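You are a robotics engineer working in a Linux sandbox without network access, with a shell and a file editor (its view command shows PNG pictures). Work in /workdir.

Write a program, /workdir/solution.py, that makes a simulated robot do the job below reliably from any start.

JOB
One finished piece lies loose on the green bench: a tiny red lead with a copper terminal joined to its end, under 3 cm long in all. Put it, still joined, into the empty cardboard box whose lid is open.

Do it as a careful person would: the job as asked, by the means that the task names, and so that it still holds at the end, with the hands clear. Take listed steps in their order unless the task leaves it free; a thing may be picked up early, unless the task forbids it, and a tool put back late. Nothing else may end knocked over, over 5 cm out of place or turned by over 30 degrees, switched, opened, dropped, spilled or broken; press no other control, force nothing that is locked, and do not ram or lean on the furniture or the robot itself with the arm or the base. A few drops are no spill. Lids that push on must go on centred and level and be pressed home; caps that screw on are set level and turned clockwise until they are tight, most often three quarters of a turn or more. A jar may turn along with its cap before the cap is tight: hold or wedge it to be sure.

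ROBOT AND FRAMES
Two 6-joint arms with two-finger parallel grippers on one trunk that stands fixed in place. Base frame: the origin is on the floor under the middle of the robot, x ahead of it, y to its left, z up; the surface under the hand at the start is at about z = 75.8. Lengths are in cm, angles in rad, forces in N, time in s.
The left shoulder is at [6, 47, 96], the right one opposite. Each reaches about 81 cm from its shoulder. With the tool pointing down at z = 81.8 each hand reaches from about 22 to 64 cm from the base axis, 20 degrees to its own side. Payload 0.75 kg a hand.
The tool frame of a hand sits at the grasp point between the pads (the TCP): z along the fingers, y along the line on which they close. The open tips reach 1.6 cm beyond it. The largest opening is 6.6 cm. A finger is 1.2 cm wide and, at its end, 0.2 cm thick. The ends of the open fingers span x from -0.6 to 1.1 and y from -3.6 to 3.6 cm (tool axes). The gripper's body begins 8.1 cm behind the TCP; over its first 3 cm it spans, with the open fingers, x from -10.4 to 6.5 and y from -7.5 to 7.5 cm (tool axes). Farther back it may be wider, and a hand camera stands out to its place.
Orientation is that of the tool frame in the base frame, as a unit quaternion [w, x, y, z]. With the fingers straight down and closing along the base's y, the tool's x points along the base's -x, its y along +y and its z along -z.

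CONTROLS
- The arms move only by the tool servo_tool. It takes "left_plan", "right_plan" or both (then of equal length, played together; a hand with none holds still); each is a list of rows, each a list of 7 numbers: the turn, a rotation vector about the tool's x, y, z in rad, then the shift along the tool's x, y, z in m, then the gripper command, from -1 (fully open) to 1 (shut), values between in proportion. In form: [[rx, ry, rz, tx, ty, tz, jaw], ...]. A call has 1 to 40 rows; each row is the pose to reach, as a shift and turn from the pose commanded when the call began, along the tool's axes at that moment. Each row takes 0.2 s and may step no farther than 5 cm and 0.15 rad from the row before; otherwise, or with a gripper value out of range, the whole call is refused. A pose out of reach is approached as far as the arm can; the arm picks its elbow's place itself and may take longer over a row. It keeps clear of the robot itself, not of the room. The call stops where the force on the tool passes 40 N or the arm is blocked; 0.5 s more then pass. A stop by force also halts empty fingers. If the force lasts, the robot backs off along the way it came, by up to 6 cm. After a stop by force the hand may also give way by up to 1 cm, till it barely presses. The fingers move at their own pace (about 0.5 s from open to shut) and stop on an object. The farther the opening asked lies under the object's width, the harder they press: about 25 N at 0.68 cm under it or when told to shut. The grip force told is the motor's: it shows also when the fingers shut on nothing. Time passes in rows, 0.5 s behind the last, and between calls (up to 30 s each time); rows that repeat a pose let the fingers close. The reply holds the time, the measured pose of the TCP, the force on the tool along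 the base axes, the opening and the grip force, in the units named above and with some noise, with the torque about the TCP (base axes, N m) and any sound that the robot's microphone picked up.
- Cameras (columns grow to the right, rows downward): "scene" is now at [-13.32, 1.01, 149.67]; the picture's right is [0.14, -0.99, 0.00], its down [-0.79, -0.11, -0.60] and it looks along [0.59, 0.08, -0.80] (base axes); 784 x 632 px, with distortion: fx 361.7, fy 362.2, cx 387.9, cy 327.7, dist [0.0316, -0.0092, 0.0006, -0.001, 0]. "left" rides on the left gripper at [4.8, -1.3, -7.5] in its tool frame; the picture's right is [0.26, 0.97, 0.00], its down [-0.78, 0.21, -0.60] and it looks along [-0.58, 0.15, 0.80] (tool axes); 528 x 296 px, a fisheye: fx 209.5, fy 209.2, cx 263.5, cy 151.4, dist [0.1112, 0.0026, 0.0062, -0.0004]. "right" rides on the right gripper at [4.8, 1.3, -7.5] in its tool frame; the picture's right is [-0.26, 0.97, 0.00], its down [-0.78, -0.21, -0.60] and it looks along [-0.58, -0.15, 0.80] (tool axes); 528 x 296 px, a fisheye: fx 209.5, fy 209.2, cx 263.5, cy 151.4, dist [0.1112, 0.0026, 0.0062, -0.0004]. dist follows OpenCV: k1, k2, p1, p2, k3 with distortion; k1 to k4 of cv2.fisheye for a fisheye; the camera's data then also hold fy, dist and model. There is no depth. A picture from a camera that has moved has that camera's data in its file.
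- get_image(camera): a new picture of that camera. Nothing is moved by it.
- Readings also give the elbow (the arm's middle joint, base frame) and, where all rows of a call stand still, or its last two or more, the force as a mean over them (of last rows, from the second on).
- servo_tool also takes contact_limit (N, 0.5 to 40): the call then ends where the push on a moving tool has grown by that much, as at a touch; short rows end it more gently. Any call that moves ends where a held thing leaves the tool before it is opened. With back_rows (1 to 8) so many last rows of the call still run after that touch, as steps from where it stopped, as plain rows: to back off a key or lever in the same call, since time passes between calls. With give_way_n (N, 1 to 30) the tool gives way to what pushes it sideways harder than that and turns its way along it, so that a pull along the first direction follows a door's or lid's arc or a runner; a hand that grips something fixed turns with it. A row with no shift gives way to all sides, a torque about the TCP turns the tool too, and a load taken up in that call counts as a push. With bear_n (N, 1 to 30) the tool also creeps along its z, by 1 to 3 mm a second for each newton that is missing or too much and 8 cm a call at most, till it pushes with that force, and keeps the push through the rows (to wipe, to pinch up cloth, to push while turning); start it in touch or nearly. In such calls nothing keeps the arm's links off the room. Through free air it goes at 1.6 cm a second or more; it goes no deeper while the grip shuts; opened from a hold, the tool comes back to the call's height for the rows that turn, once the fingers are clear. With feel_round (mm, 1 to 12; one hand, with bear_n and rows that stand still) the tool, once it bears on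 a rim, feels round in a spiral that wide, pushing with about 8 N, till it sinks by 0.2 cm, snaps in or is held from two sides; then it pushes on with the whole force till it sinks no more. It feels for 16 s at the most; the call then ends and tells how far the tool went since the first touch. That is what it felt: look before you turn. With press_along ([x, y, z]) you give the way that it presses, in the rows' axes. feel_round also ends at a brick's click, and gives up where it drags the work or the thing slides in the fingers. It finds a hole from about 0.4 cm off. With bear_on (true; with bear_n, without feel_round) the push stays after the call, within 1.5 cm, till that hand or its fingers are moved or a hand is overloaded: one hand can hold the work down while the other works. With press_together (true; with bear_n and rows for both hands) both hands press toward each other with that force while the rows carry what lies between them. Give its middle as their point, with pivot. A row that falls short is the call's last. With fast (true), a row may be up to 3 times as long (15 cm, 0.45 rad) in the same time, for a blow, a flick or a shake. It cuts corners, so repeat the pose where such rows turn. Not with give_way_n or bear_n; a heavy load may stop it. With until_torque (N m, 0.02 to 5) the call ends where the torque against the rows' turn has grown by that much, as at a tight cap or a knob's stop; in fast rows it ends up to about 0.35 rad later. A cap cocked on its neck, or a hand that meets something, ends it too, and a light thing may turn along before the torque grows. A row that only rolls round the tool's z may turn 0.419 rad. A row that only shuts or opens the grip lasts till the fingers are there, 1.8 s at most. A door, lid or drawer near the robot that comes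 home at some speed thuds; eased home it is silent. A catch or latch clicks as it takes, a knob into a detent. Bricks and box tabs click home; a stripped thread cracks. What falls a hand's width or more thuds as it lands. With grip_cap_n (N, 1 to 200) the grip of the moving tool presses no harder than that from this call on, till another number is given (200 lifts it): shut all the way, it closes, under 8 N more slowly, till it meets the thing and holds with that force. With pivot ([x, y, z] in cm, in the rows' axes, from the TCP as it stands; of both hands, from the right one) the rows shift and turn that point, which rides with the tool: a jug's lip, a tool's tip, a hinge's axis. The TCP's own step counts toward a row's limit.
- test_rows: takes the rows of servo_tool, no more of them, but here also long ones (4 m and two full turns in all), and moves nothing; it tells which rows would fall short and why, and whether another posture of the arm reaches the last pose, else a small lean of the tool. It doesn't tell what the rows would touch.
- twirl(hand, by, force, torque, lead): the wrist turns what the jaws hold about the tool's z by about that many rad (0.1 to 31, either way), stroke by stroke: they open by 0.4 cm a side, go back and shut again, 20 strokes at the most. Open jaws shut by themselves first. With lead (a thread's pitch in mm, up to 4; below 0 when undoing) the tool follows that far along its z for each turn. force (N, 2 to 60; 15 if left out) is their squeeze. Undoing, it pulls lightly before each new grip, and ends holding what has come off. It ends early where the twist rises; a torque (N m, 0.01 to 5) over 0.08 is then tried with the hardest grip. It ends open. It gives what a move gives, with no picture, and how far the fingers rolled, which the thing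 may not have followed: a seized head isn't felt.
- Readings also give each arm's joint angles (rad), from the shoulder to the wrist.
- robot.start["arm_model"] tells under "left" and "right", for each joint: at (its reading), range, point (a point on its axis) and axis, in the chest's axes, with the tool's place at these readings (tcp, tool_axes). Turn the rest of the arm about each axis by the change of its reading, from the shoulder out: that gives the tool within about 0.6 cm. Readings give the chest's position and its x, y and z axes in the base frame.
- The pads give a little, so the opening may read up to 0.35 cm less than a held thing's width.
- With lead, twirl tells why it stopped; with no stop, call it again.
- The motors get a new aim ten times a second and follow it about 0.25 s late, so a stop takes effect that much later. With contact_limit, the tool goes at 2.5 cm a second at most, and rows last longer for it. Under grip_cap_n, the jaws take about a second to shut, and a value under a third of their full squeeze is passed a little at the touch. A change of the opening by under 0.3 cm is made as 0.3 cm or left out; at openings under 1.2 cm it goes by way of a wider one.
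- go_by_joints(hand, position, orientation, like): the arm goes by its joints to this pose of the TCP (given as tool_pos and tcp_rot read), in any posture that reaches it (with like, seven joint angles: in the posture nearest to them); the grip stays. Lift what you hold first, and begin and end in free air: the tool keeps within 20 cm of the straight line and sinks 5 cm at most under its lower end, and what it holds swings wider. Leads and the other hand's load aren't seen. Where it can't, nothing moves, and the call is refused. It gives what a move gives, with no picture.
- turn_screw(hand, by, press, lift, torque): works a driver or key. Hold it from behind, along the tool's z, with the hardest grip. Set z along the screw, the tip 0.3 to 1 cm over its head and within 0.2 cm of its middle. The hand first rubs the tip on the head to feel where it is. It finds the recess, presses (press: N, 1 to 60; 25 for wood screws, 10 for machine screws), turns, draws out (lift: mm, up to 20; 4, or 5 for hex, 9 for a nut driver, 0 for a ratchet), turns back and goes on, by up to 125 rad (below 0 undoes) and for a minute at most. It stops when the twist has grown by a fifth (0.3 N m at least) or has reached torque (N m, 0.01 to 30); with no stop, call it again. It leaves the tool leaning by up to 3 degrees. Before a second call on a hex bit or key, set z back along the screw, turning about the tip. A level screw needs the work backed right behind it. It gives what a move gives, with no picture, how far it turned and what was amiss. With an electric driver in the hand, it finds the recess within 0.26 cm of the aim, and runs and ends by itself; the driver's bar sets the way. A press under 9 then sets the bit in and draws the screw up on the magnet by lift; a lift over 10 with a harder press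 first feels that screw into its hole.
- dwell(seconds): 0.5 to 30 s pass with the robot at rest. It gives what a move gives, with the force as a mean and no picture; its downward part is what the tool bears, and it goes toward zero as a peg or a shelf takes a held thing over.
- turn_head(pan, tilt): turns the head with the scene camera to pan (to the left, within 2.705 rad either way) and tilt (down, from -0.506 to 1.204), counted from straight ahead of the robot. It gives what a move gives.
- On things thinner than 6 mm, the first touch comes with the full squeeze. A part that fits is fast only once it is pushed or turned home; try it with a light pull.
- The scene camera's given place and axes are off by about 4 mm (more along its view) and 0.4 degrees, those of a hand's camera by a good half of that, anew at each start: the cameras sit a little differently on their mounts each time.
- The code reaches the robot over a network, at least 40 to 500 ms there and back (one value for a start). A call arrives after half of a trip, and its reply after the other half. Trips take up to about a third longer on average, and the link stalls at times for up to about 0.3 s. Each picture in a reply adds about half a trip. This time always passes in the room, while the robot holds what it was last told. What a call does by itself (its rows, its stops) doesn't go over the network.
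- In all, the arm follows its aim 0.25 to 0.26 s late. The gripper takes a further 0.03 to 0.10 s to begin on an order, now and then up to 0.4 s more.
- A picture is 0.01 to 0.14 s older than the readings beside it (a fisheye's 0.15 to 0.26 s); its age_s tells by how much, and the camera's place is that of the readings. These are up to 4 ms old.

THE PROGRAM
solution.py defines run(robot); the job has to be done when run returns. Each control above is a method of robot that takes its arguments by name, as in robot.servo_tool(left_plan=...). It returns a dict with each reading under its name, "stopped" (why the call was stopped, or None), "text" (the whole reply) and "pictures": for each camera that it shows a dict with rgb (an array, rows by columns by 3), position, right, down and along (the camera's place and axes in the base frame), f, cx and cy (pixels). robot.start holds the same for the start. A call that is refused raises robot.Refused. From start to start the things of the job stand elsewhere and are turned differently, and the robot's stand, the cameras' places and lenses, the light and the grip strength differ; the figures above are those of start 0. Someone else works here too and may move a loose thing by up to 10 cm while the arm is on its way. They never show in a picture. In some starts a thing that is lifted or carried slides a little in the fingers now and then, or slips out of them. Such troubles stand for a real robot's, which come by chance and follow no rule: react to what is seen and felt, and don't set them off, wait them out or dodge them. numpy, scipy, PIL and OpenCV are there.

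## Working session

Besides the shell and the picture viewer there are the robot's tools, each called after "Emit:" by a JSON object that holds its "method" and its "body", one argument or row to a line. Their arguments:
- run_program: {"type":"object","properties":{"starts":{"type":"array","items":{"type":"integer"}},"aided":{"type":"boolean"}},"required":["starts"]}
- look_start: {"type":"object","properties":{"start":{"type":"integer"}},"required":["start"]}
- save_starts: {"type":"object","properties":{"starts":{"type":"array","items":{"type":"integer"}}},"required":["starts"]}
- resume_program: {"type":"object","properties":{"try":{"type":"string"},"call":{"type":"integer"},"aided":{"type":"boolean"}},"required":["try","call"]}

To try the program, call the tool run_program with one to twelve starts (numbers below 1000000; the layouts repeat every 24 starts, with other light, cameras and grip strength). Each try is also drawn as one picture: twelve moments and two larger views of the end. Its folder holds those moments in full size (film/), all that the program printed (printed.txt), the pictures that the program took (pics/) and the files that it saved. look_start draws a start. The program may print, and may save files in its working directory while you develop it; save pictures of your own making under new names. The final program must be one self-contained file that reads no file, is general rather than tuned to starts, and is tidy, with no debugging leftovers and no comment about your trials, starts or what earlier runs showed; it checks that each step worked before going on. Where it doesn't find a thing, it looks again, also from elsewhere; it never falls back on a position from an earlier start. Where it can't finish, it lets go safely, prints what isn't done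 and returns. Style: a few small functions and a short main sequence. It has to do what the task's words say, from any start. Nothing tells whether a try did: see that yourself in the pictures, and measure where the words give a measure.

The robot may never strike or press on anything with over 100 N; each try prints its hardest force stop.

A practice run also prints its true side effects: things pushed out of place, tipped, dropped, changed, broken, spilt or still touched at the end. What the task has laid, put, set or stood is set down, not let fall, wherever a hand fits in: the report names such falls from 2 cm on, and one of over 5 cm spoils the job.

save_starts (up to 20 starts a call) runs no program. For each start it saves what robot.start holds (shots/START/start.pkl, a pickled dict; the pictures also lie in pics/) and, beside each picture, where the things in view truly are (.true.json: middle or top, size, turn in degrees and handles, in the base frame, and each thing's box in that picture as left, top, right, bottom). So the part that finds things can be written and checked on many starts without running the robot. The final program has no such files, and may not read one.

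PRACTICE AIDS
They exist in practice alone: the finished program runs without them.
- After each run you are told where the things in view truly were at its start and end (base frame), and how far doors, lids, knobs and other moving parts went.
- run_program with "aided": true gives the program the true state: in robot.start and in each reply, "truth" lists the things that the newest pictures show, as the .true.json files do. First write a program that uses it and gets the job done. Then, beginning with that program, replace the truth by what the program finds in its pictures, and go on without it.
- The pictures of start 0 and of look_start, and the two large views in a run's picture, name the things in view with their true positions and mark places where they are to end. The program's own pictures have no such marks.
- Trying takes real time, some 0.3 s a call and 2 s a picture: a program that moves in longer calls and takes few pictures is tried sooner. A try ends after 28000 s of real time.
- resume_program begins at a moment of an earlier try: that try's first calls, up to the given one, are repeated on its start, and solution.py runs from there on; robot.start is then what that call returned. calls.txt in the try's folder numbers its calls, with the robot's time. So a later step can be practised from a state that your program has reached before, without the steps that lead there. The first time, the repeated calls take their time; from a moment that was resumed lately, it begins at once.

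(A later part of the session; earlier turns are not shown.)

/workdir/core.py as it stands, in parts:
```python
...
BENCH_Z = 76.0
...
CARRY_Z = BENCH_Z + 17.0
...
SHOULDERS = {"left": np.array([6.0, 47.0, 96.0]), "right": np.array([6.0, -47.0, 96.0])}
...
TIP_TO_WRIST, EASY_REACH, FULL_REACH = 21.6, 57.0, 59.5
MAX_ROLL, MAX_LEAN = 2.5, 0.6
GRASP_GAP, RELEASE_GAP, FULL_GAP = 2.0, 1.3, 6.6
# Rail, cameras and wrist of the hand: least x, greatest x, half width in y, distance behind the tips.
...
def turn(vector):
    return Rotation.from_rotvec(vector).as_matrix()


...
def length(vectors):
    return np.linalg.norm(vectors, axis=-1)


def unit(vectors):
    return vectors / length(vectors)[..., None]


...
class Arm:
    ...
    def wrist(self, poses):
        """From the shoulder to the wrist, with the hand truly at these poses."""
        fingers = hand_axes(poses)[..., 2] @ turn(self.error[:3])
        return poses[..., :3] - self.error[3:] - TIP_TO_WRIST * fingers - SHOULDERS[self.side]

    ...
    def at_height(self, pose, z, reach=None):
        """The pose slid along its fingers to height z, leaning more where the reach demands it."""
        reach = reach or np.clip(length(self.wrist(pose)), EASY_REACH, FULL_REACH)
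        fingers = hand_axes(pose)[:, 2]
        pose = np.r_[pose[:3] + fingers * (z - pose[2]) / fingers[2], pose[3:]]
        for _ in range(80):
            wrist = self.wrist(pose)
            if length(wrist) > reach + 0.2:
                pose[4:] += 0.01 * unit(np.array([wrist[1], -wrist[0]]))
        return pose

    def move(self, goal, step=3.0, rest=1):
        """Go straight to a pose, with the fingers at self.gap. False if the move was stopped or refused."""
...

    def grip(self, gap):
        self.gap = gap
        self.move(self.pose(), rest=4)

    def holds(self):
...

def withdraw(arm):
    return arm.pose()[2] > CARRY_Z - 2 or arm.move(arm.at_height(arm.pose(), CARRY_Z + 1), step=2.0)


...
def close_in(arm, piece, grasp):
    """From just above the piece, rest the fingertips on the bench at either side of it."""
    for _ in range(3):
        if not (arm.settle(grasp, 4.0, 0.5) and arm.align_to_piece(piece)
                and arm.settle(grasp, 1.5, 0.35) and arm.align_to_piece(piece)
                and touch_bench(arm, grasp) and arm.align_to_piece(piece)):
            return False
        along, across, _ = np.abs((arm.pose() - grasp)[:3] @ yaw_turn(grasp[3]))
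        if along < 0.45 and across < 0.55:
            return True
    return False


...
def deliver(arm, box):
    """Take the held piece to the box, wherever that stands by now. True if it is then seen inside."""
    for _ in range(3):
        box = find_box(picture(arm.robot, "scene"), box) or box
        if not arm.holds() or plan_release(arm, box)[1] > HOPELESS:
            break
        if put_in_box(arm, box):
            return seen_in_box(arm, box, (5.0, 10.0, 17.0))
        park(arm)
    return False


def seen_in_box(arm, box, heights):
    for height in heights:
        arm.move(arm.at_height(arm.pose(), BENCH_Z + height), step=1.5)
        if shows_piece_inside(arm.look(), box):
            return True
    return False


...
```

Emit:
{"method": "run_program", "body": {
  "starts": [0,1,6],
  "aided": true
}}

```text
start 0: the program ran to its end; ended at 51 s after 35 calls; force stops 0; side effects: none; picture: runs/006_start0/film.png
truly, at the start (base frame, cm): joined copper terminal middle [37.0, -5.0, 76.3], turned 0.0 degrees; packing box middle [42.7, 19.5, 79.2], turned -12.0 degrees; packing box lid middle [45.6, 33.5, 86.4], turned to 150.0 degrees (shut 0.0, open 150.0); joined red lead middle [38.1, -4.9, 76.2], turned 0.0 degrees; power bank middle [35.5, 37.0, 77.1], turned -98.0 degrees; used blue glove middle [46.7, 47.0, 81.3]; teal scrap pail middle [46.4, 47.4, 81.3], turned -90.0 degrees; earphone cord middle [46.1, 36.2, 76.1]; earphone middle [39.3, 46.2, 76.7], turned -85.0 degrees; tea bottle cap middle [53.3, 60.7, 93.3], turned -162.0 degrees; parts scale tare button middle [58.4, 5.5, 77.9], slid to -0.0 (shut 0.0, open 0.2)
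truly, at the end (base frame, cm): joined copper terminal middle [41.2, 19.6, 76.7], turned -13.0 degrees; packing box middle [42.7, 19.5, 79.2], turned -12.0 degrees; packing box lid middle [45.6, 33.5, 86.4], turned to 150.0 degrees (shut 0.0, open 150.0); power bank middle [35.5, 37.0, 77.1], turned -98.0 degrees; earphone middle [39.3, 46.2, 76.7], turned -85.0 degrees; used blue glove middle [46.7, 47.0, 81.3]; teal scrap pail middle [46.4, 47.4, 81.3], turned -90.0 degrees; tea bottle cap middle [53.3, 60.7, 93.3], turned -162.0 degrees; earphone cord middle [46.1, 36.2, 76.1]; phone middle [40.6, 59.8, 76.4], turned -102.0 degrees; joined red lead middle [42.3, 19.4, 76.6], turned -13.0 degrees; tea bottle middle [53.3, 60.7, 85.0], turned -162.0 degrees
truly, parts that move: packing box lid turns from 0 (shut) to 150 (open) degrees: 150 at the start, 150 to 150 on the way, 150 at the end; parts scale tare button slides from 0 (shut) to 2 (open) mm: -0 at the start, -0 to -0 on the way, -0 at the end
#4 survey(, None) -> [Box(43.40,20.73,348.0), Piece(38.39,-3.95,yaw -179)] 
#4 choose_arms([left, right], Piece(38.39,-3.95,yaw -179), Box(43.40,20.73,348.0)) -> [left, left] 
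#19 pick(left, Piece(38.39,-3.95,yaw -179), Box(43.40,20.73,348.0)) -> True 
#31 put_in_box(left, Box(43.50,20.68,348.2)) -> True 
#33 deliver(left, Box(43.40,20.73,348.0)) -> True 
The piece lies in the box.

start 1: the program ran to its end; ended at 43 s after 36 calls; force stops 0; side effects: none; picture: runs/006_start1/film.png
truly, at the start (base frame, cm): packing box middle [37.4, 8.5, 79.2], turned -6.0 degrees; packing box lid middle [39.0, 22.7, 86.4], turned to 150.0 degrees (shut 0.0, open 150.0); power bank middle [30.5, 32.0, 77.1], turned -98.0 degrees; earphone cord middle [41.1, 31.2, 76.1]; parts scale tare button middle [53.4, 0.5, 77.9], slid to -0.0 (shut 0.0, open 0.2); used blue glove middle [41.7, 42.0, 81.3]; teal scrap pail middle [41.4, 42.4, 81.3], turned -90.0 degrees; earphone middle [34.3, 41.2, 76.7], turned -85.0 degrees; parts scale middle [62.0, 6.0, 76.9], turned -90.0 degrees
truly, at the end (base frame, cm): packing box middle [37.2, 8.1, 79.2], turned -6.0 degrees; used blue glove middle [41.7, 42.0, 81.3]; packing box lid middle [38.8, 22.3, 86.4], turned to 150.0 degrees (shut 0.0, open 150.0); tea bottle cap middle [48.3, 55.7, 93.3], turned -162.0 degrees; power bank middle [30.5, 32.0, 77.1], turned -98.0 degrees; teal scrap pail middle [41.4, 42.4, 81.3], turned -90.0 degrees; earphone middle [34.3, 41.2, 76.7], turned -85.0 degrees; phone middle [35.6, 54.8, 76.4], turned -102.0 degrees; earphone cord middle [41.1, 31.2, 76.1]; tea bottle middle [48.3, 55.7, 85.0], turned -162.0 degrees
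truly, parts that move: packing box lid turns from 0 (shut) to 150 (open) degrees: 150 at the start, 150 to 150 on the way, 150 at the end; parts scale tare button slides from 0 (shut) to 2 (open) mm: -0 at the start, -0 to -0 on the way, -0 at the end
#4 survey(, None) -> [Box(37.39,8.47,354.5), Piece(32.78,-10.06,yaw -180)] 
#4 choose_arms([left, right], Piece(32.78,-10.06,yaw -180), Box(37.39,8.47,354.5)) -> [right, right] 
#20 pick(right, Piece(32.78,-10.06,yaw -180), Box(37.39,8.47,354.5)) -> True 
#32 put_in_box(right, Box(37.40,8.47,354.5)) -> True 
#34 deliver(right, Box(37.39,8.47,354.5)) -> True 
The piece lies in the box.

start 6: the program ran to its end; ended at 53 s after 37 calls; force stops 0; side effects: none; picture: runs/006_start6/film.png
truly, at the start (base frame, cm): packing box middle [53.0, 1.9, 79.2], turned -35.0 degrees; packing box lid middle [61.1, 13.6, 86.4], turned to 150.0 degrees (shut 0.0, open 150.0)
truly, at the end (base frame, cm): packing box middle [52.4, 1.4, 79.2], turned -35.0 degrees
truly, parts that move: packing box lid turns from 0 (shut) to 150 (open) degrees: 150 at the start, 150 to 150 on the way, 150 at the end; parts scale tare button slides from 0 (shut) to 2 (open) mm: -0 at the start, -0 to -0 on the way, -0 at the end
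#4 survey(, None) -> [Box(53.96,2.10,325.6), Piece(45.27,-9.00,yaw 137)] 
#4 choose_arms([left, right], Piece(45.27,-9.00,yaw 137), Box(53.96,2.10,325.6)) -> [right, right] 
#19 pick(right, Piece(45.27,-9.00,yaw 137), Box(53.96,2.10,325.6)) -> True 
#31 put_in_box(right, Box(53.95,2.13,325.9)) -> True 
#33 shows_piece_inside(pic, Box(53.95,2.13,325.9)) -> False 
#35 deliver(right, Box(53.96,2.10,325.6)) -> True 
The piece lies in the box.
```

```bash
cd /workdir && cut -c1-200 runs/006_start1/trace.txt | grep -v "settle(\|find_piece\|find_box"
```

```text
#1 move(left, [ 23.    40.89 106.     0.     0.     0.  ]) -> True off [ 0.07 -0.16  0.03 -0.   -0.3  -0.1 ] F [7.7, -4.2, 3.7] d 36.4 gap 1.96 t 2.2
#2 move(right, [ 23.   -40.89 106.     0.     0.     0.  ]) -> True off [ 0.33  0.22  0.01  0.    0.7  -0.1 ] F [7.6, 3.1, 5.2] d 36.5 gap 1.98 t 4.4
      truth [('box', [37.4, 8.5, 79.2], -6.0)]
#4 survey(, None) -> [Box(37.39,8.47,354.5), Piece(32.78,-10.06,yaw -180)] 
#4 plan_grasp(left, Piece(32.78,-10.06,yaw -180), Box(37.39,8.47,354.5)) -> [[ 32.78 -10.06  76.    -1.8  -10.3   -8.9 ], 1.39] 
#4 plan_grasp(right, Piece(32.78,-10.06,yaw -180), Box(37.39,8.47,354.5)) -> [[ 32.78 -10.06  76.     0.1    0.    -0.  ], 0.00] 
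#4 plan_release(left, Box(37.39,8.47,354.5)) -> [[37.44  8.66 76.7  -5.3   0.   -0.1 ], 0.17] 
#4 plan_release(right, Box(37.39,8.47,354.5)) -> [[37.75  7.57 76.7  -4.9  14.7  -5.7 ], 0.78] 
#4 choose_arms([left, right], Piece(32.78,-10.06,yaw -180), Box(37.39,8.47,354.5)) -> [right, right] 
#4 plan_grasp(right, Piece(32.78,-10.06,yaw -180), Box(37.39,8.47,354.5)) -> [[ 32.78 -10.06  76.     0.1    0.    -0.  ], 0.00] 
#5 move(right, [ 32.78 -10.07  93.     0.1    0.    -0.  ]) -> True off [-0.45 -0.48 -0.16 -0.2  -0.3   0.1 ] F [-10.8, -15.6, -4.1] d 48.7 gap 1.98 t 10.3
#6 still_there(, Piece(32.78,-10.06,yaw -180), Box(37.39,8.47,354.5)) -> True 
#7 align_to_piece(right, Piece(32.78,-10.06,yaw -180)) -> True err [1.5 1.7 0.1] [-0.46  0.4  -0.03] sd [2.  2.  2.9] [0.59 0.59 0.4 ]
#7 plan_grasp(right, Piece(32.78,-10.06,yaw -180), Box(37.39,8.47,354.5)) -> [[ 32.78 -10.06  76.     0.1    0.    -0.  ], 0.00] 
#8 move(right, [ 32.78 -10.07  86.     0.1    0.    -0.  ]) -> True off [ 0.18  0.25  0.48  0.1   0.4  -0.1 ] F [1.8, 4.0, 5.9] d 47.4 gap 1.98 t 12.5
#9 still_there(, Piece(32.78,-10.06,yaw -180), Box(37.39,8.47,354.5)) -> True 
      truth [('terminal', [32.0, -10.0, 76.3], ''), ('box', [37.4, 8.5, 79.2], -6.0), ('lead', [33.1, -9.9, 76.2], '')]
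#10 align_to_piece(right, Piece(32.78,-10.06,yaw -180)) -> True err [1.7 1.8 0.2] [-0.37  0.24 -0.02] sd [2.  2.  2.8] [0.41 0.41 0.4 ]
#11 move(right, [ 32.78 -10.07  80.     0.1    0.    -0.  ]) -> True off [ 0.12 -0.07  0.05  0.2   0.   -0.3 ] F [2.6, 3.6, 5.2] d 46.0 gap 1.98 t 14.6
#12 align_to_piece(right, Piece(32.78,-10.06,yaw -180)) -> True err [2.4 2.2 0.1] [-0.25 -0.03  0.01] sd [1.8 1.8 2.8] [0.22 0.18 0.39]
#13 move(right, [ 32.78 -10.07  77.5    0.1    0.    -0.  ]) -> True off [-0.34 -0.33 -0.33 -0.4  -0.8   0.7 ] F [-4.7, -8.6, 5.0] d 46.0 gap 1.98 t 15.8
#14 move(right, [ 32.78 -10.07  77.5    0.1    0.    -0.  ]) -> True off [-0.04 -0.07 -0.23 -0.1  -0.3   0.  ] F [-8.9, -12.4, 3.0] d 46.1 gap 1.98 t 16.8
#15 align_to_piece(right, Piece(32.78,-10.06,yaw -180)) -> True err [2.7 2.2 0. ] [-0.26 -0.13  0.02] sd [1.7 1.7 2.8] [0.19 0.1  0.38]
#16 move(right, [ 32.78 -10.06  75.7    0.1    0.    -0.  ]) -> True off [ 0.09  0.    0.17  0.2   0.1  -0.2 ] F [-6.9, -11.6, 4.7] d 46.2 gap 1.98 t 18.4
#17 move(right, [ 32.78 -10.06  75.37   0.1    0.    -0.  ]) -> True off [ 0.1   0.05  0.46  0.2   0.1  -0.4 ] F [-11.3, -15.8, 13.2] d 46.3 gap 1.96 t 19.1
#17 touch_bench(right, [ 32.78 -10.06  76.     0.1    0.    -0.  ]) -> True err [2.7 2.1 0. ] [-0.32 -0.11  0.17] sd [1.7 1.7 2.8] [0.18 0.16 0.14]
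#18 align_to_piece(right, Piece(32.78,-10.06,yaw -180)) -> True err [2.7 2.  0. ] [-0.33 -0.1   0.17] sd [1.7 1.7 2.8] [0.1  0.07 0.14]
#18 close_in(right, Piece(32.78,-10.06,yaw -180), [ 32.78 -10.06  76.     0.1    0.    -0.  ]) -> True 
#19 move(right, [32.81 -9.99 75.98  0.2   0.   -0.5 ]) -> True off [ 0.06  0.1  -0.    0.1   0.3  -0.1 ] F [-7.8, -13.7, 11.6] d 46.2 gap 0.26 t 21.1
#20 move(right, [ 32.68 -10.01  94.     0.3    0.4   -0.6 ]) -> True off [-0.14 -0.18 -2.29 -0.2  -1.7   1.3 ] F [-1.3, -2.3, -9.1] d 49.6 gap 0.26 t 23.9
#20 pick(right, Piece(32.78,-10.06,yaw -180), Box(37.39,8.47,354.5)) -> True 
      truth [('terminal', [31.5, -9.9, 92.4], ''), ('box', [37.4, 8.5, 79.2], -6.0), ('lead', [32.6, -9.8, 92.3], '')]
#21 plan_release(right, Box(37.40,8.47,354.5)) -> [[37.73  7.6  76.7  -5.4  15.7  -5.2 ], 0.95] 
#21 plan_release(right, Box(37.40,8.47,354.5)) -> [[37.73  7.6  76.7  -5.4  15.7  -5.2 ], 0.95] 
#22 move(right, [36.2  3.  93.  -5.4 15.7 -5.2]) -> True off [ 0.13 -0.03  2.03  0.    1.2  -0.9 ] F [-12.3, -21.2, -6.2] d 56.1 gap 0.26 t 26.5
      truth [('terminal', [35.5, 3.0, 95.9], ''), ('box', [37.4, 8.5, 79.2], -6.0), ('lead', [36.6, 3.0, 95.9], '')]
#23 align_to_box(right, Box(37.40,8.47,354.5)) -> True err [ 2.1  3.1 -1.2] [-0.07 -0.07  0.34] sd [0.7 0.9 0.5] [0.29 0.18 0.18]
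#23 plan_release(right, Box(37.40,8.47,354.5)) -> [[37.89  7.41 76.7  -5.9  14.3  -6.6 ], 0.80] 
#24 move(right, [36.51  4.39 88.5  -5.9  14.3  -6.6 ]) -> True off [0.12 0.44 0.55 0.   0.8  0.  ] F [3.1, 5.9, 6.3] d 56.0 gap 0.26 t 28.3
      truth [('terminal', [35.5, 4.9, 89.6], ''), ('box', [37.4, 8.5, 79.2], -6.0), ('lead', [36.6, 4.8, 89.7], '')]
#25 align_to_box(right, Box(37.40,8.47,354.5)) -> True err [ 2.5  2.9 -1.5] [-0.13 -0.12  0.5 ] sd [0.7 0.8 0.4] [0.17 0.11 0.14]
#26 move(right, [37.04  5.54 84.   -5.9  14.3  -6.6 ]) -> True off [-0.21 -0.41 -0.56 -0.1  -0.8   0.4 ] F [-12.2, -21.1, 1.8] d 56.1 gap 0.26 t 29.7
#27 move(right, [37.04  5.54 84.   -5.9  14.3  -6.6 ]) -> True off [ 0.06 -0.07 -0.15 -0.2  -0.3  -0.3 ] F [-12.2, -21.3, 0.4] d 56.2 gap 0.26 t 30.7
      truth [('terminal', [36.1, 5.6, 84.3], ''), ('box', [37.4, 8.5, 79.2], -6.0), ('lead', [37.2, 5.5, 84.3], '')]
#28 align_to_box(right, Box(37.40,8.47,354.5)) -> True err [ 2.7  2.8 -1.6] [-0.14 -0.25  0.52] sd [0.7 0.6 0.4] [0.07 0.06 0.1 ]
#29 move(right, [37.33  6.18 81.5  -5.9  14.3  -6.6 ]) -> True off [-0.01  0.1   0.11 -0.1   0.2  -0.  ] F [-11.6, -22.0, 3.1] d 56.9 gap 0.26 t 31.8
#30 move(right, [37.66  6.89 78.7  -5.9  14.3  -6.6 ]) -> True off [ 0.04  0.01 -0.    0.    0.2  -0.  ] F [-13.8, -23.5, 3.1] d 57.4 gap 0.26 t 32.8
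#31 move(right, [37.89  7.41 76.7  -5.9  14.3  -6.6 ]) -> True off [ 0.04  0.01 -0.04  0.    0.2  -0.  ] F [-13.4, -25.8, 4.6] d 57.8 gap 0.26 t 34.2
#32 move(right, [37.93  7.42 76.66 -5.9  14.5  -6.6 ]) -> True off [0.05 0.19 0.1  0.   0.   0.1 ] F [-13.8, -26.0, 3.2] d 58.1 gap 1.26 t 36.0
#32 let_go(right, [37.89  7.41 76.7  -5.9  14.3  -6.6 ]) -> True 
#32 put_in_box(right, Box(37.40,8.47,354.5)) -> True 
#33 move(right, [37.49  6.5  81.   -5.9  14.5  -6.5 ]) -> True off [-0.25 -0.13 -2.12 -0.1  -1.2   0.8 ] F [14.4, 25.5, -5.4] d 57.2 gap 1.26 t 37.4
      truth [('terminal', [36.8, 7.5, 76.7], ''), ('box', [37.2, 8.1, 79.2], -6.0), ('lead', [37.9, 7.4, 76.5], '')]
#34 shows_piece_inside(pic, Box(37.40,8.47,354.5)) -> True 
#34 deliver(right, Box(37.39,8.47,354.5)) -> True 
#35 move(right, [35.71  2.8  94.   -5.9  13.3  -5.7 ]) -> True off [-0.32 -0.29 -0.23  0.1  -0.6   0.4 ] F [-0.5, 0.1, -7.7] d 56.2 gap 1.26 t 40.0
#36 move(right, [ 23.   -40.89 106.     0.     0.     0.  ]) -> True off [ 0.24 -0.15  0.38 -0.1   2.7  -1.6 ] F [8.0, 3.7, 6.5] d 35.7 gap 1.26 t 43.0
```

```bash
cd /workdir && cut -c1-200 runs/006_start6/trace.txt | grep -v "settle(\|find_piece\|find_box"
```

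```text
#1 move(left, [ 23.    40.89 106.     0.     0.     0.  ]) -> True off [ 0.31 -0.15 -0.02 -0.1  -0.5  -0.1 ] F [9.4, -4.7, 4.9] d 36.5 gap 2.05 t 2.5
#2 move(right, [ 23.   -40.89 106.     0.     0.     0.  ]) -> True off [ 0.23  0.12 -0.09  0.1   0.5   0.  ] F [9.9, 4.4, 6.4] d 36.4 gap 2.05 t 4.9
      truth [('box', [53.0, 1.9, 79.2], -35.0)]
#4 survey(, None) -> [Box(53.96,2.10,325.6), Piece(45.27,-9.00,yaw 137)] 
#4 plan_grasp(left, Piece(45.27,-9.00,yaw 137), Box(53.96,2.10,325.6)) -> [[ 45.27  -9.    76.   -42.7  -14.2  -27.  ], 5.15] 
#4 plan_grasp(right, Piece(45.27,-9.00,yaw 137), Box(53.96,2.10,325.6)) -> [[ 45.27  -9.    76.   -39.1    0.4   -0.3 ], 0.20] 
#4 plan_release(left, Box(53.96,2.10,325.6)) -> [[ 56.36   1.68  76.86 -34.8  -14.8  -19.4 ], 3.18] 
#4 plan_release(right, Box(53.96,2.10,325.6)) -> [[ 53.75   1.41  77.13  55.    18.7  -16.4 ], 3.44] 
#4 choose_arms([left, right], Piece(45.27,-9.00,yaw 137), Box(53.96,2.10,325.6)) -> [right, right] 
#4 plan_grasp(right, Piece(45.27,-9.00,yaw 137), Box(53.96,2.10,325.6)) -> [[ 45.27  -9.    76.   -39.1    0.4   -0.3 ], 0.20] 
#5 move(right, [ 45.18  -9.11  93.   -39.1    1.2   -1.1 ]) -> True off [-0.12 -0.43 -0.08 -0.1   0.    0.1 ] F [-21.8, -22.3, -7.3] d 56.6 gap 2.05 t 11.6
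#6 still_there(, Piece(45.27,-9.00,yaw 137), Box(53.96,2.10,325.6)) -> True 
      truth [('box', [53.0, 1.9, 79.2], -35.0), ('lead', [44.7, -9.2, 76.2], '')]
#7 align_to_piece(right, Piece(45.27,-9.00,yaw 137)) -> True err [-0.8 -1.9 -0.1] [ 0.52 -0.23  0.02] sd [2.  2.  2.9] [0.59 0.59 0.4 ]
#7 plan_grasp(right, Piece(45.27,-9.00,yaw 137), Box(53.96,2.10,325.6)) -> [[ 45.27  -9.    76.   -39.2    0.5   -0.3 ], 0.12] 
#8 move(right, [ 45.21  -9.09  86.   -39.2    0.5   -0.3 ]) -> True off [ 0.15  0.3   0.7  -0.3   0.3  -0.5 ] F [3.6, 4.1, 5.7] d 55.9 gap 2.05 t 14.6
#9 still_there(, Piece(45.27,-9.00,yaw 137), Box(53.96,2.10,325.6)) -> True 
      truth [('terminal', [43.8, -8.5, 76.3], ''), ('box', [53.0, 1.9, 79.2], -35.0), ('lead', [44.7, -9.2, 76.2], '')]
#10 align_to_piece(right, Piece(45.27,-9.00,yaw 137)) -> True err [-1.  -1.6  0.1] [ 0.8  -0.09  0.02] sd [2.  2.  2.8] [0.42 0.43 0.4 ]
#11 move(right, [ 45.25  -9.03  80.   -39.2    0.5   -0.3 ]) -> True off [ 0.    0.05 -0.02 -0.1   0.1  -0.2 ] F [4.6, 5.1, 5.8] d 54.3 gap 2.05 t 17.5
#12 align_to_piece(right, Piece(45.27,-9.00,yaw 137)) -> True err [-1.2 -1.3  0.1] [ 0.92 -0.    0.02] sd [1.8 1.8 2.8] [0.19 0.21 0.39]
#13 move(right, [ 45.26  -9.01  77.5  -39.2    0.5   -0.3 ]) -> True off [-0.05 -0.04  0.03 -0.1  -0.1   0.2 ] F [5.1, 4.8, 5.2] d 53.9 gap 2.05 t 18.9
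#14 align_to_piece(right, Piece(45.27,-9.00,yaw 137)) -> True err [-1.2 -1.2  0.1] [0.95 0.   0.03] sd [1.7 1.7 2.8] [0.14 0.17 0.39]
#15 move(right, [ 45.27  -8.99  75.7  -39.2    0.5   -0.3 ]) -> True off [ 0.04 -0.    0.42  0.4   0.1   0.  ] F [-1.8, -1.4, 12.0] d 53.8 gap 2.09 t 21.0
#16 move(right, [ 45.27  -9.    75.62 -39.2    0.5   -0.3 ]) -> True off [ 0.07  0.02  0.5   0.    0.1  -0.1 ] F [-8.8, -8.5, 16.1] d 53.8 gap 2.15 t 21.9
#16 touch_bench(right, [ 45.27  -9.    76.   -39.2    0.5   -0.3 ]) -> True err [-1.2 -1.2  0.1] [ 0.98 -0.03 -0.07] sd [1.7 1.7 2.8] [0.17 0.18 0.14]
#17 align_to_piece(right, Piece(45.27,-9.00,yaw 137)) -> True err [-1.2 -1.2  0.1] [ 0.97 -0.01 -0.07] sd [1.6 1.6 2.8] [0.08 0.09 0.14]
#17 close_in(right, Piece(45.27,-9.00,yaw 137), [ 45.27  -9.    76.   -39.2    0.5   -0.3 ]) -> True 
#18 move(right, [ 45.36  -8.99  76.03 -39.2    0.6   -0.4 ]) -> True off [ 0.05  0.02  0.   -0.1   0.1  -0.  ] F [-7.9, -8.5, 15.3] d 53.8 gap 0.27 t 24.0
#19 move(right, [ 45.27  -9.19  94.   -39.3    0.7   -0.4 ]) -> True off [-0.42 -0.29 -3.93  0.1  -2.4   2.7 ] F [-2.1, -2.0, -9.9] d 56.6 gap 0.25 t 26.7
#19 pick(right, Piece(45.27,-9.00,yaw 137), Box(53.96,2.10,325.6)) -> True 
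      truth [('terminal', [43.3, -9.1, 90.5], ''), ('box', [53.0, 1.9, 79.2], -35.0), ('lead', [44.2, -9.7, 90.4], '')]
#20 plan_release(right, Box(53.95,2.13,325.9)) -> [[ 53.73   1.25  77.03  55.    16.5  -16.2 ], 2.98] 
#20 plan_release(right, Box(53.95,2.13,325.9)) -> [[ 53.73   1.25  77.03  55.    16.5  -16.2 ], 2.98] 
#21 move(right, [ 48.95  -3.63  93.    55.    16.5  -16.2 ]) -> True off [ 0.16  0.04  0.57 -0.4  -0.1  -0.6 ] F [21.6, 22.2, 2.5] d 54.7 gap 0.25 t 32.6
      truth [('terminal', [47.7, -4.5, 93.5], ''), ('box', [53.0, 1.9, 79.2], -35.0), ('lead', [48.1, -3.6, 93.8], '')]
#22 align_to_box(right, Box(53.95,2.13,325.9)) -> True err [-2.2 -1.7  4.8] [ 0.93 -0.13 -0.06] sd [1.2 1.2 0.9] [0.28 0.33 0.25]
#22 plan_release(right, Box(53.95,2.13,325.9)) -> [[ 53.66   1.44  76.98  55.7   18.9  -14.1 ], 2.65] 
#23 move(right, [ 50.65  -2.59  88.5   55.7   18.9  -14.1 ]) -> True off [-0.23  0.15  2.17  0.8   1.3  -1.1 ] F [-20.0, -17.7, -1.4] d 54.9 gap 0.27 t 34.5
#24 move(right, [ 50.65  -2.59  88.5   55.7   18.9  -14.1 ]) -> True off [-0.01  0.01  0.12 -0.    0.4  -0.1 ] F [-15.6, -14.3, 0.1] d 54.9 gap 0.25 t 35.6
      truth [('terminal', [49.2, -3.4, 88.5], ''), ('box', [53.0, 1.9, 79.2], -35.0), ('lead', [49.7, -2.5, 88.8], '')]
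#25 align_to_box(right, Box(53.95,2.13,325.9)) -> True err [-2.4 -2.3  5.6] [ 0.83 -0.05 -0.02] sd [1.  1.1 0.6] [0.17 0.18 0.19]
#26 move(right, [ 51.83  -1.01  84.    55.7   18.9  -14.1 ]) -> True off [ 0.18 -0.07 -0.   -0.2  -0.   -0.1 ] F [-20.9, -20.8, 0.4] d 56.3 gap 0.25 t 37.3
      truth [('terminal', [50.7, -1.9, 83.8], ''), ('box', [53.0, 1.9, 79.2], -35.0), ('lead', [51.2, -1.0, 84.2], '')]
#27 align_to_box(right, Box(53.95,2.13,325.9)) -> True err [-2.7 -2.2  5.7] [ 0.82 -0.03 -0.01] sd [0.8 1.1 0.6] [0.15 0.08 0.17]
#28 move(right, [ 52.48  -0.14  81.5   55.7   18.9  -14.1 ]) -> True off [ 0.01 -0.14 -0.12  0.   -0.5   0.4 ] F [-20.7, -20.6, 3.1] d 57.0 gap 0.25 t 38.8
#29 move(right, [ 53.14   0.74  78.98  55.7   18.9  -14.1 ]) -> True off [ 0.14  0.23 -0.02  0.2   0.4  -0.3 ] F [-26.2, -26.0, 1.9] d 57.9 gap 0.25 t 39.9
#30 move(right, [ 53.66   1.44  76.98  55.7   18.9  -14.1 ]) -> True off [ 0.05  0.1   0.1   0.2   0.3  -0.3 ] F [-26.9, -27.4, 2.8] d 58.6 gap 0.25 t 41.4
#31 move(right, [ 53.7    1.54  77.08  55.8   19.2  -14.4 ]) -> True off [-0.    0.02  0.04 -0.4  -0.1   0.  ] F [-24.4, -24.0, 3.9] d 58.6 gap 1.25 t 43.4
#31 let_go(right, [ 53.66   1.44  76.98  55.7   18.9  -14.1 ]) -> True 
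#31 put_in_box(right, Box(53.95,2.13,325.9)) -> True 
#32 move(right, [ 52.67   0.18  81.    55.4   19.   -14.4 ]) -> True off [-0.49 -0.26 -2.7  -0.1  -1.8   1.5 ] F [26.4, 25.9, -7.3] d 57.2 gap 1.25 t 44.9
      truth [('terminal', [51.8, 0.1, 76.7], ''), ('box', [52.4, 1.4, 79.2], -35.0), ('lead', [52.4, 1.1, 76.6], '')]
#33 shows_piece_inside(pic, Box(53.95,2.13,325.9)) -> False 
#34 move(right, [ 50.36  -2.52  86.    55.4   17.3  -12.8 ]) -> True off [ 0.01  0.11  0.24 -0.1   0.5  -0.4 ] F [20.1, 21.6, -3.1] d 55.0 gap 1.25 t 47.3
#35 shows_piece_inside(pic, Box(53.95,2.13,325.9)) -> True 
#35 deliver(right, Box(53.96,2.10,325.6)) -> True 
#36 move(right, [ 48.49  -4.94  94.    55.2   17.8  -13.2 ]) -> True off [ 0.16 -0.08  0.24  0.    0.2  -0.1 ] F [19.9, 20.1, 0.8] d 54.0 gap 1.25 t 49.6
#37 move(right, [ 23.   -40.89 106.     0.     0.     0.  ]) -> True off [-0.03 -0.09  0.83  0.4   1.7  -0.9 ] F [9.8, 4.3, 7.7] d 36.6 gap 1.25 t 52.8
```

```bash
cd /workdir && python - <<'EOF'
s=open('core.py').read()
s=s.replace('''    def grip(self, gap):
        self.gap = gap
        self.move(self.pose(), rest=4)
''','''    def unload(self):
        """Swing up about the shoulder by its slack. Drawn back without that, the hand first dips."""
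        pose, shoulder = self.pose(), SHOULDERS[self.side]
        swing = SHOULDER_SLACK * unit(np.cross(self.wrist(pose), [0, 0, 1]))
        return self.move(np.r_[shoulder + turn(swing) @ (pose[:3] - shoulder), pose[3], pose[4:] + swing[:2]], rest=0)

    def grip(self, gap):
        self.gap = gap
        self.move(self.pose(), rest=4)
''')
s=s.replace("MAX_ROLL, MAX_LEAN = 2.5, 0.6\n","MAX_ROLL, MAX_LEAN, SHOULDER_SLACK = 2.5, 0.6, 0.04\n")
s=s.replace('''            wrist = self.wrist(pose)
            if length(wrist) > reach + 0.2:
                pose[4:] += 0.01 * unit(np.array([wrist[1], -wrist[0]]))
''','''            wrist = self.wrist(pose)
            if length(wrist) > reach + 0.2:
                pose[4:] += 0.01 * unit(np.cross(wrist, [0, 0, 1]))[:2]
''')
s=s.replace('''def withdraw(arm):
    return arm.pose()[2] > CARRY_Z - 2 or arm.move(arm.at_height(arm.pose(), CARRY_Z + 1), step=2.0)
''','''def withdraw(arm, z=CARRY_Z):
    """Draw the hand back along its fingers, unless it is about that high already."""
    pose = arm.pose()
    return pose[2] > z - 1.5 or (arm.unload() and arm.move(arm.at_height(pose, z), step=2.0))
''')
s=s.replace('''        if along < 0.45 and across < 0.55:
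            return True
''','''        if along < 0.45 and across < 0.55:
            return True
        withdraw(arm, BENCH_Z + 6)
''')
s=s.replace('''        arm.move(arm.at_height(arm.pose(), BENCH_Z + height), step=1.5)
        if shows''','''        withdraw(arm, BENCH_Z + height)
        if shows''')
s=s.replace("seen_in_box(arm, box, (5.0, 10.0, 17.0))","seen_in_box(arm, box, (9.0, 17.0))")
open('core.py','w').write(s)
EOF
cat core.py debug_tail.py > solution.py && python -c "import solution"
```

```text
(no output)
```

Emit:
{"method": "run_program", "body": {
  "starts": [6,11,20,2,3,4],
  "aided": true
}}

```text
start 6: the program ran to its end; ended at 58 s after 42 calls; force stops 3, the hardest at 40 N; side effects: none; picture: runs/007_start6/film.png
truly, at the start (base frame, cm): packing box middle [53.0, 1.9, 79.2], turned -35.0 degrees; packing box lid middle [61.1, 13.6, 86.4], turned to 150.0 degrees (shut 0.0, open 150.0)
truly, at the end (base frame, cm): packing box middle [53.0, 1.9, 79.2], turned -35.0 degrees
truly, parts that move: packing box lid turns from 0 (shut) to 150 (open) degrees: 150 at the start, 150 to 150 on the way, 150 at the end; parts scale tare button slides from 0 (shut) to 2 (open) mm: -0 at the start, -0 to -0 on the way, -0 at the end
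#4 survey(, None) -> [Box(53.96,2.10,325.6), Piece(45.27,-9.00,yaw 137)] 
#4 choose_arms([left, right], Piece(45.27,-9.00,yaw 137), Box(53.96,2.10,325.6)) -> [right, right] 
#20 pick(right, Piece(45.27,-9.00,yaw 137), Box(53.96,2.10,325.6)) -> True 
#32 put_in_box(right, Box(53.97,2.13,325.7)) -> True 
#34       STOP stopped in row 2 (right hand): the force on the tool passed its limit at 40 N (the readings are from after the stop); t
#35 deliver(right, Box(53.96,2.10,325.6)) -> True 
#37       STOP stopped in row 3 (right hand): the force on the tool passed its limit at 40 N (the readings are from after the stop); t
#39       STOP stopped in row 2 (right hand): the force on the tool passed its limit at 40 N (the readings are from after the stop); t
The piece lies in the box.

start 11: the program ran to its end; ended at 68 s after 56 calls; force stops 1, the hardest at 62 N; side effects: lead was pushed out of place; lead came off; picture: runs/007_start11/film.png
truly, at the start (base frame, cm): joined copper terminal middle [32.0, -15.0, 76.3], turned 0.0 degrees; packing box middle [34.4, 13.2, 79.2], turned -88.0 degrees; packing box lid middle [48.7, 13.6, 86.4], turned to 150.0 degrees (shut 0.0, open 150.0); power bank middle [30.5, 27.0, 77.1], turned -98.0 degrees; earphone cord middle [41.1, 26.2, 76.1]; joined red lead middle [33.1, -14.9, 76.2], turned 0.0 degrees; used blue glove middle [41.7, 37.0, 81.3]; teal scrap pail middle [41.4, 37.4, 81.3], turned -90.0 degrees; earphone middle [34.3, 36.2, 76.7], turned -85.0 degrees; parts scale tare button middle [53.4, -4.5, 77.9], slid to -0.0 (shut 0.0, open 0.2); parts scale middle [62.0, 1.0, 76.9], turned -90.0 degrees; tea bottle cap middle [48.3, 50.7, 93.3], turned -162.0 degrees; tea bottle middle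 [48.3, 50.7, 85.0], turned -162.0 degrees
truly, at the end (base frame, cm): joined copper terminal middle [34.6, -17.4, 76.1], turned 74.0 degrees; packing box middle [34.4, 13.2, 79.2], turned -88.0 degrees; tea bottle cap middle [48.3, 50.7, 93.3], turned -162.0 degrees; used blue glove middle [41.7, 37.0, 81.3]; teal scrap pail middle [41.4, 37.4, 81.3], turned -90.0 degrees; earphone middle [34.3, 36.2, 76.7], turned -85.0 degrees; phone middle [35.6, 49.8, 76.4], turned -102.0 degrees; power bank middle [30.5, 27.0, 77.1], turned -98.0 degrees; tea bottle middle [48.3, 50.7, 85.0], turned -162.0 degrees; earphone cord middle [41.1, 26.2, 76.1]; joined red lead middle [32.4, 15.5, 76.6], turned -102.0 degrees; nipper handle middle [32.9, 68.3, 76.5], turned to -0.0 degrees (shut 0.0, open 13.0); packing box lid middle [48.7, 13.6, 86.4], turned to 150.0 degrees (shut 0.0, open 150.0); blue wire nippers middle [33.4, 72.0, 76.5], turned -90.0 degrees
truly, parts that move: packing box lid turns from 0 (shut) to 150 (open) degrees: 150 at the start, 150 to 150 on the way, 150 at the end; parts scale tare button slides from 0 (shut) to 2 (open) mm: -0 at the start, -0 to -0 on the way, -0 at the end; nipper handle turns from 0 (shut) to 13 (open) degrees: -0 at the start, -0 to -0 on the way, -0 at the end
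#4 survey(, None) -> [Box(34.43,13.17,271.2), Piece(32.72,-15.34,yaw 178)] 
#4 choose_arms([left, right], Piece(32.72,-15.34,yaw 178), Box(34.43,13.17,271.2)) -> [right, right] 
#18       STOP stopped in row 1 (right hand): the force on the tool passed its limit at 62 N (the readings are from after the stop); t
#18 pick(right, Piece(32.72,-15.34,yaw 178), Box(34.43,13.17,271.2)) -> False 
#23 survey(, Box(34.43,13.17,271.2)) -> [Box(34.44,13.02,271.5), Piece(32.87,-15.39,yaw 179)] 
#23 choose_arms([left, right], Piece(32.87,-15.39,yaw 179), Box(34.44,13.02,271.5)) -> [right, right] 
#39 pick(right, Piece(32.87,-15.39,yaw 179), Box(34.44,13.02,271.5)) -> True 
      SOUND ['heard: pop, thud']
#50 put_in_box(right, Box(34.43,13.16,271.2)) -> True 
#53 deliver(right, Box(34.44,13.02,271.5)) -> True 
The piece lies in the box.

start 20: the program ran to its end; ended at 98 s after 70 calls; force stops 0; side effects: none; picture: runs/007_start20/film.png
truly, at the start (base frame, cm): packing box middle [54.2, 3.3, 79.2], turned -36.0 degrees; packing box lid middle [62.5, 14.8, 86.4], turned to 150.0 degrees (shut 0.0, open 150.0); parts scoop middle [57.3, -29.0, 77.6], turned -45.0 degrees; parts scale tare button middle [66.4, -9.1, 77.9], slid to -0.0 (shut 0.0, open 0.2)
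truly, at the end (base frame, cm): joined copper terminal middle [45.3, 0.0, 76.2], turned 42.0 degrees; packing box middle [54.2, 3.3, 79.2], turned -36.0 degrees
truly, parts that move: packing box lid turns from 0 (shut) to 150 (open) degrees: 150 at the start, 150 to 150 on the way, 150 at the end; parts scale tare button slides from 0 (shut) to 2 (open) mm: -0 at the start, -0 to -0 on the way, -0 at the end; top third parts cabinet drawer slides from 0 (shut) to 125 (open) mm: 0 at the start, 0 to 0 on the way, 0 at the end; top right parts cabinet drawer slides from 0 (shut) to 125 (open) mm: 0 at the start, 0 to 0 on the way, 0 at the end; second third parts cabinet drawer slides from 0 (shut) to 125 (open) mm: 0 at the start, 0 to 0 on the way, 0 at the end; top second parts cabinet drawer slides from 0 (shut) to 125 (open) mm: 0 at the start, 0 to 0 on the way, 0 at the end; second right parts cabinet drawer slides from 0 (shut) to 125 (open) mm: 0 at the start, 0 to 0 on the way, 0 at the end; second second parts cabinet drawer slides from 0 (shut) to 125 (open) mm: 0 at the start, 0 to 0 on the way, 0 at the end
#4 survey(, None) -> [Box(54.78,3.69,324.4), Piece(44.54,-1.32,yaw 138)] 
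#4 choose_arms([left, right], Piece(44.54,-1.32,yaw 138), Box(54.78,3.69,324.4)) -> [left, left] 
#18 pick(left, Piece(44.54,-1.32,yaw 138), Box(54.78,3.69,324.4)) -> False 
#23 survey(, Box(54.78,3.69,324.4)) -> [Box(54.69,3.69,324.2), Piece(45.25,-1.05,yaw 141)] 
#23 choose_arms([left, right], Piece(45.25,-1.05,yaw 141), Box(54.69,3.69,324.2)) -> [left, left] 
#38 pick(left, Piece(45.25,-1.05,yaw 141), Box(54.69,3.69,324.2)) -> False 
#47 survey(, Box(54.69,3.69,324.2)) -> [Box(55.14,3.62,324.0), None] 
#52 shows_piece_inside(pic, Box(55.14,3.62,324.0)) -> False 
#55 shows_piece_inside(pic, Box(55.14,3.62,324.0)) -> False 
#56 look_into_box([left, right], Box(55.14,3.62,324.0)) -> False 
#70 search_by_hand([left, right], ) -> None 
Not done: the piece is not in the box; the piece was not found.

start 2: the program ran to its end; ended at 51 s after 42 calls; force stops 0; side effects: none; picture: runs/007_start2/film.png
truly, at the start (base frame, cm): joined copper terminal middle [27.0, -10.0, 76.3], turned 0.0 degrees; packing box middle [35.0, 4.9, 79.2], turned -89.0 degrees; packing box lid middle [49.3, 5.1, 86.4], turned to 150.0 degrees (shut 0.0, open 150.0); joined red lead middle [28.1, -9.9, 76.2], turned 0.0 degrees; earphone jack middle [46.6, 25.0, 76.3], turned -90.0 degrees; earphone cord middle [36.1, 31.2, 76.1]; parts scale middle [57.0, 6.0, 76.9], turned -90.0 degrees; parts scoop middle [56.0, -20.0, 77.6], turned 0.0 degrees; power bank middle [25.5, 32.0, 77.1], turned -98.0 degrees; used blue glove middle [36.7, 42.0, 81.3]; teal scrap pail middle [36.4, 42.4, 81.3], turned -90.0 degrees; earphone middle [29.3, 41.2, 76.7], turned -85.0 degrees
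truly, at the end (base frame, cm): joined copper terminal middle [35.0, 4.7, 76.6], turned -179.0 degrees; packing box middle [35.0, 4.9, 79.2], turned -89.0 degrees; tea bottle cap middle [43.3, 55.7, 93.3], turned -162.0 degrees; used blue glove middle [36.7, 42.0, 81.3]; teal scrap pail middle [36.4, 42.4, 81.3], turned -90.0 degrees; earphone middle [29.3, 41.2, 76.7], turned -85.0 degrees; power bank middle [25.5, 32.0, 77.1], turned -98.0 degrees; tea bottle middle [43.3, 55.7, 85.0], turned -162.0 degrees; phone middle [30.6, 54.8, 76.4], turned -102.0 degrees; earphone cord middle [36.1, 31.2, 76.1]; earphone jack middle [46.6, 25.0, 76.3], turned -90.0 degrees
truly, parts that move: packing box lid turns from 0 (shut) to 150 (open) degrees: 150 at the start, 150 to 150 on the way, 150 at the end; parts scale tare button slides from 0 (shut) to 2 (open) mm: -0 at the start, -0 to -0 on the way, -0 at the end
#4 survey(, None) -> [Box(35.39,5.37,271.0), Piece(28.08,-9.64,yaw 180)] 
#4 choose_arms([left, right], Piece(28.08,-9.64,yaw 180), Box(35.39,5.37,271.0)) -> [right, right] 
#20 pick(right, Piece(28.08,-9.64,yaw 180), Box(35.39,5.37,271.0)) -> True 
#36 put_in_box(right, Box(35.38,5.34,271.0)) -> True 
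#39 deliver(right, Box(35.39,5.37,271.0)) -> True 
The piece lies in the box.

start 3: the program ran to its end; ended at 48 s after 37 calls; force stops 0; side effects: lead was pushed out of place; lead came off; picture: runs/007_start3/film.png
truly, at the start (base frame, cm): joined copper terminal middle [32.0, -5.0, 76.3], turned 0.0 degrees; packing box middle [42.0, 6.4, 79.2], turned -171.0 degrees; packing box lid middle [44.2, -7.7, 86.4], turned to 150.0 degrees (shut 0.0, open 150.0); joined red lead middle [33.1, -4.9, 76.2], turned 0.0 degrees; parts scoop middle [61.0, -15.0, 77.6], turned 0.0 degrees; power bank middle [30.5, 37.0, 77.1], turned -98.0 degrees; parts scale tare button middle [53.4, 5.5, 77.9], slid to -0.0 (shut 0.0, open 0.2); earphone cord middle [41.1, 36.2, 76.1]; earphone jack middle [51.6, 30.0, 76.3], turned -90.0 degrees; used blue glove middle [41.7, 47.0, 81.3]; parts scale middle [62.0, 11.0, 76.9], turned -90.0 degrees; teal scrap pail middle [41.4, 47.4, 81.3], turned -90.0 degrees; earphone middle [34.3, 46.2, 76.7], turned -85.0 degrees
truly, at the end (base frame, cm): joined copper terminal middle [31.4, -5.1, 76.1], turned -85.0 degrees; packing box middle [42.0, 6.4, 79.2], turned -171.0 degrees; power bank middle [30.5, 37.0, 77.1], turned -98.0 degrees; used blue glove middle [41.7, 47.0, 81.3]; teal scrap pail middle [41.4, 47.4, 81.3], turned -90.0 degrees; earphone middle [34.3, 46.2, 76.7], turned -85.0 degrees; earphone cord middle [41.1, 36.2, 76.1]; phone middle [35.6, 59.8, 76.4], turned -102.0 degrees; tea bottle middle [48.3, 60.7, 85.0], turned -162.0 degrees; earphone jack middle [51.6, 30.0, 76.3], turned -90.0 degrees; packing box lid middle [44.2, -7.7, 86.4], turned to 150.0 degrees (shut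 0.0, open 150.0)
truly, parts that move: packing box lid turns from 0 (shut) to 150 (open) degrees: 150 at the start, 150 to 150 on the way, 150 at the end; parts scale tare button slides from 0 (shut) to 2 (open) mm: -0 at the start, -0 to -0 on the way, -0 at the end
#4 survey(, None) -> [Box(42.39,6.80,188.3), Piece(33.12,-4.55,yaw 179)] 
#4 choose_arms([left, right], Piece(33.12,-4.55,yaw 179), Box(42.39,6.80,188.3)) -> [left, left] 
      SOUND ['heard: pop']
#20 pick(left, Piece(33.12,-4.55,yaw 179), Box(42.39,6.80,188.3)) -> True 
#31 put_in_box(left, Box(42.41,6.85,188.4)) -> True 
#34 deliver(left, Box(42.39,6.80,188.3)) -> True 
The piece lies in the box.

start 4: the program ran to its end; ended at 48 s after 37 calls; force stops 0; side effects: none; picture: runs/007_start4/film.png
truly, at the start (base frame, cm): packing box middle [29.9, 2.8, 79.2], turned 19.0 degrees; packing box lid middle [25.2, 16.3, 86.4], turned to 150.0 degrees (shut 0.0, open 150.0); parts scoop middle [61.0, -25.0, 77.6], turned 0.0 degrees; power bank middle [30.5, 27.0, 77.1], turned -98.0 degrees; parts scale tare button middle [53.4, -4.5, 77.9], slid to -0.0 (shut 0.0, open 0.2); earphone cord middle [41.1, 26.2, 76.1]; earphone jack middle [51.6, 20.0, 76.3], turned -90.0 degrees; used blue glove middle [41.7, 37.0, 81.3]; teal scrap pail middle [41.4, 37.4, 81.3], turned -90.0 degrees
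truly, at the end (base frame, cm): packing box middle [29.9, 2.9, 79.2], turned 20.0 degrees; tea bottle cap middle [48.3, 50.7, 93.3], turned -162.0 degrees; used blue glove middle [41.7, 37.0, 81.3]; teal scrap pail middle [41.4, 37.4, 81.3], turned -90.0 degrees; packing box lid middle [25.1, 16.4, 86.4], turned to 150.0 degrees (shut 0.0, open 150.0); earphone middle [34.3, 36.2, 76.7], turned -85.0 degrees; phone middle [35.6, 49.8, 76.4], turned -102.0 degrees; power bank middle [30.5, 27.0, 77.1], turned -98.0 degrees; tea bottle middle [48.3, 50.7, 85.0], turned -162.0 degrees; earphone cord middle [41.1, 26.2, 76.1]; nipper handle middle [32.9, 68.3, 76.5], turned to -0.0 degrees (shut 0.0, open 13.0); blue wire nippers middle [33.4, 72.0, 76.5], turned -90.0 degrees
truly, parts that move: packing box lid turns from 0 (shut) to 150 (open) degrees: 150 at the start, 150 to 150 on the way, 150 at the end; parts scale tare button slides from 0 (shut) to 2 (open) mm: -0 at the start, -0 to -0 on the way, -0 at the end; nipper handle turns from 0 (shut) to 13 (open) degrees: -0 at the start, -0 to -0 on the way, -0 at the end
#4 survey(, None) -> [Box(30.02,2.97,19.3), Piece(32.68,-14.70,yaw -178)] 
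#4 choose_arms([left, right], Piece(32.68,-14.70,yaw -178), Box(30.02,2.97,19.3)) -> [right, right] 
#20 pick(right, Piece(32.68,-14.70,yaw -178), Box(30.02,2.97,19.3)) -> True 
#31 put_in_box(right, Box(30.02,2.98,19.3)) -> True 
#34 deliver(right, Box(30.02,2.97,19.3)) -> True 
The piece lies in the box.
```

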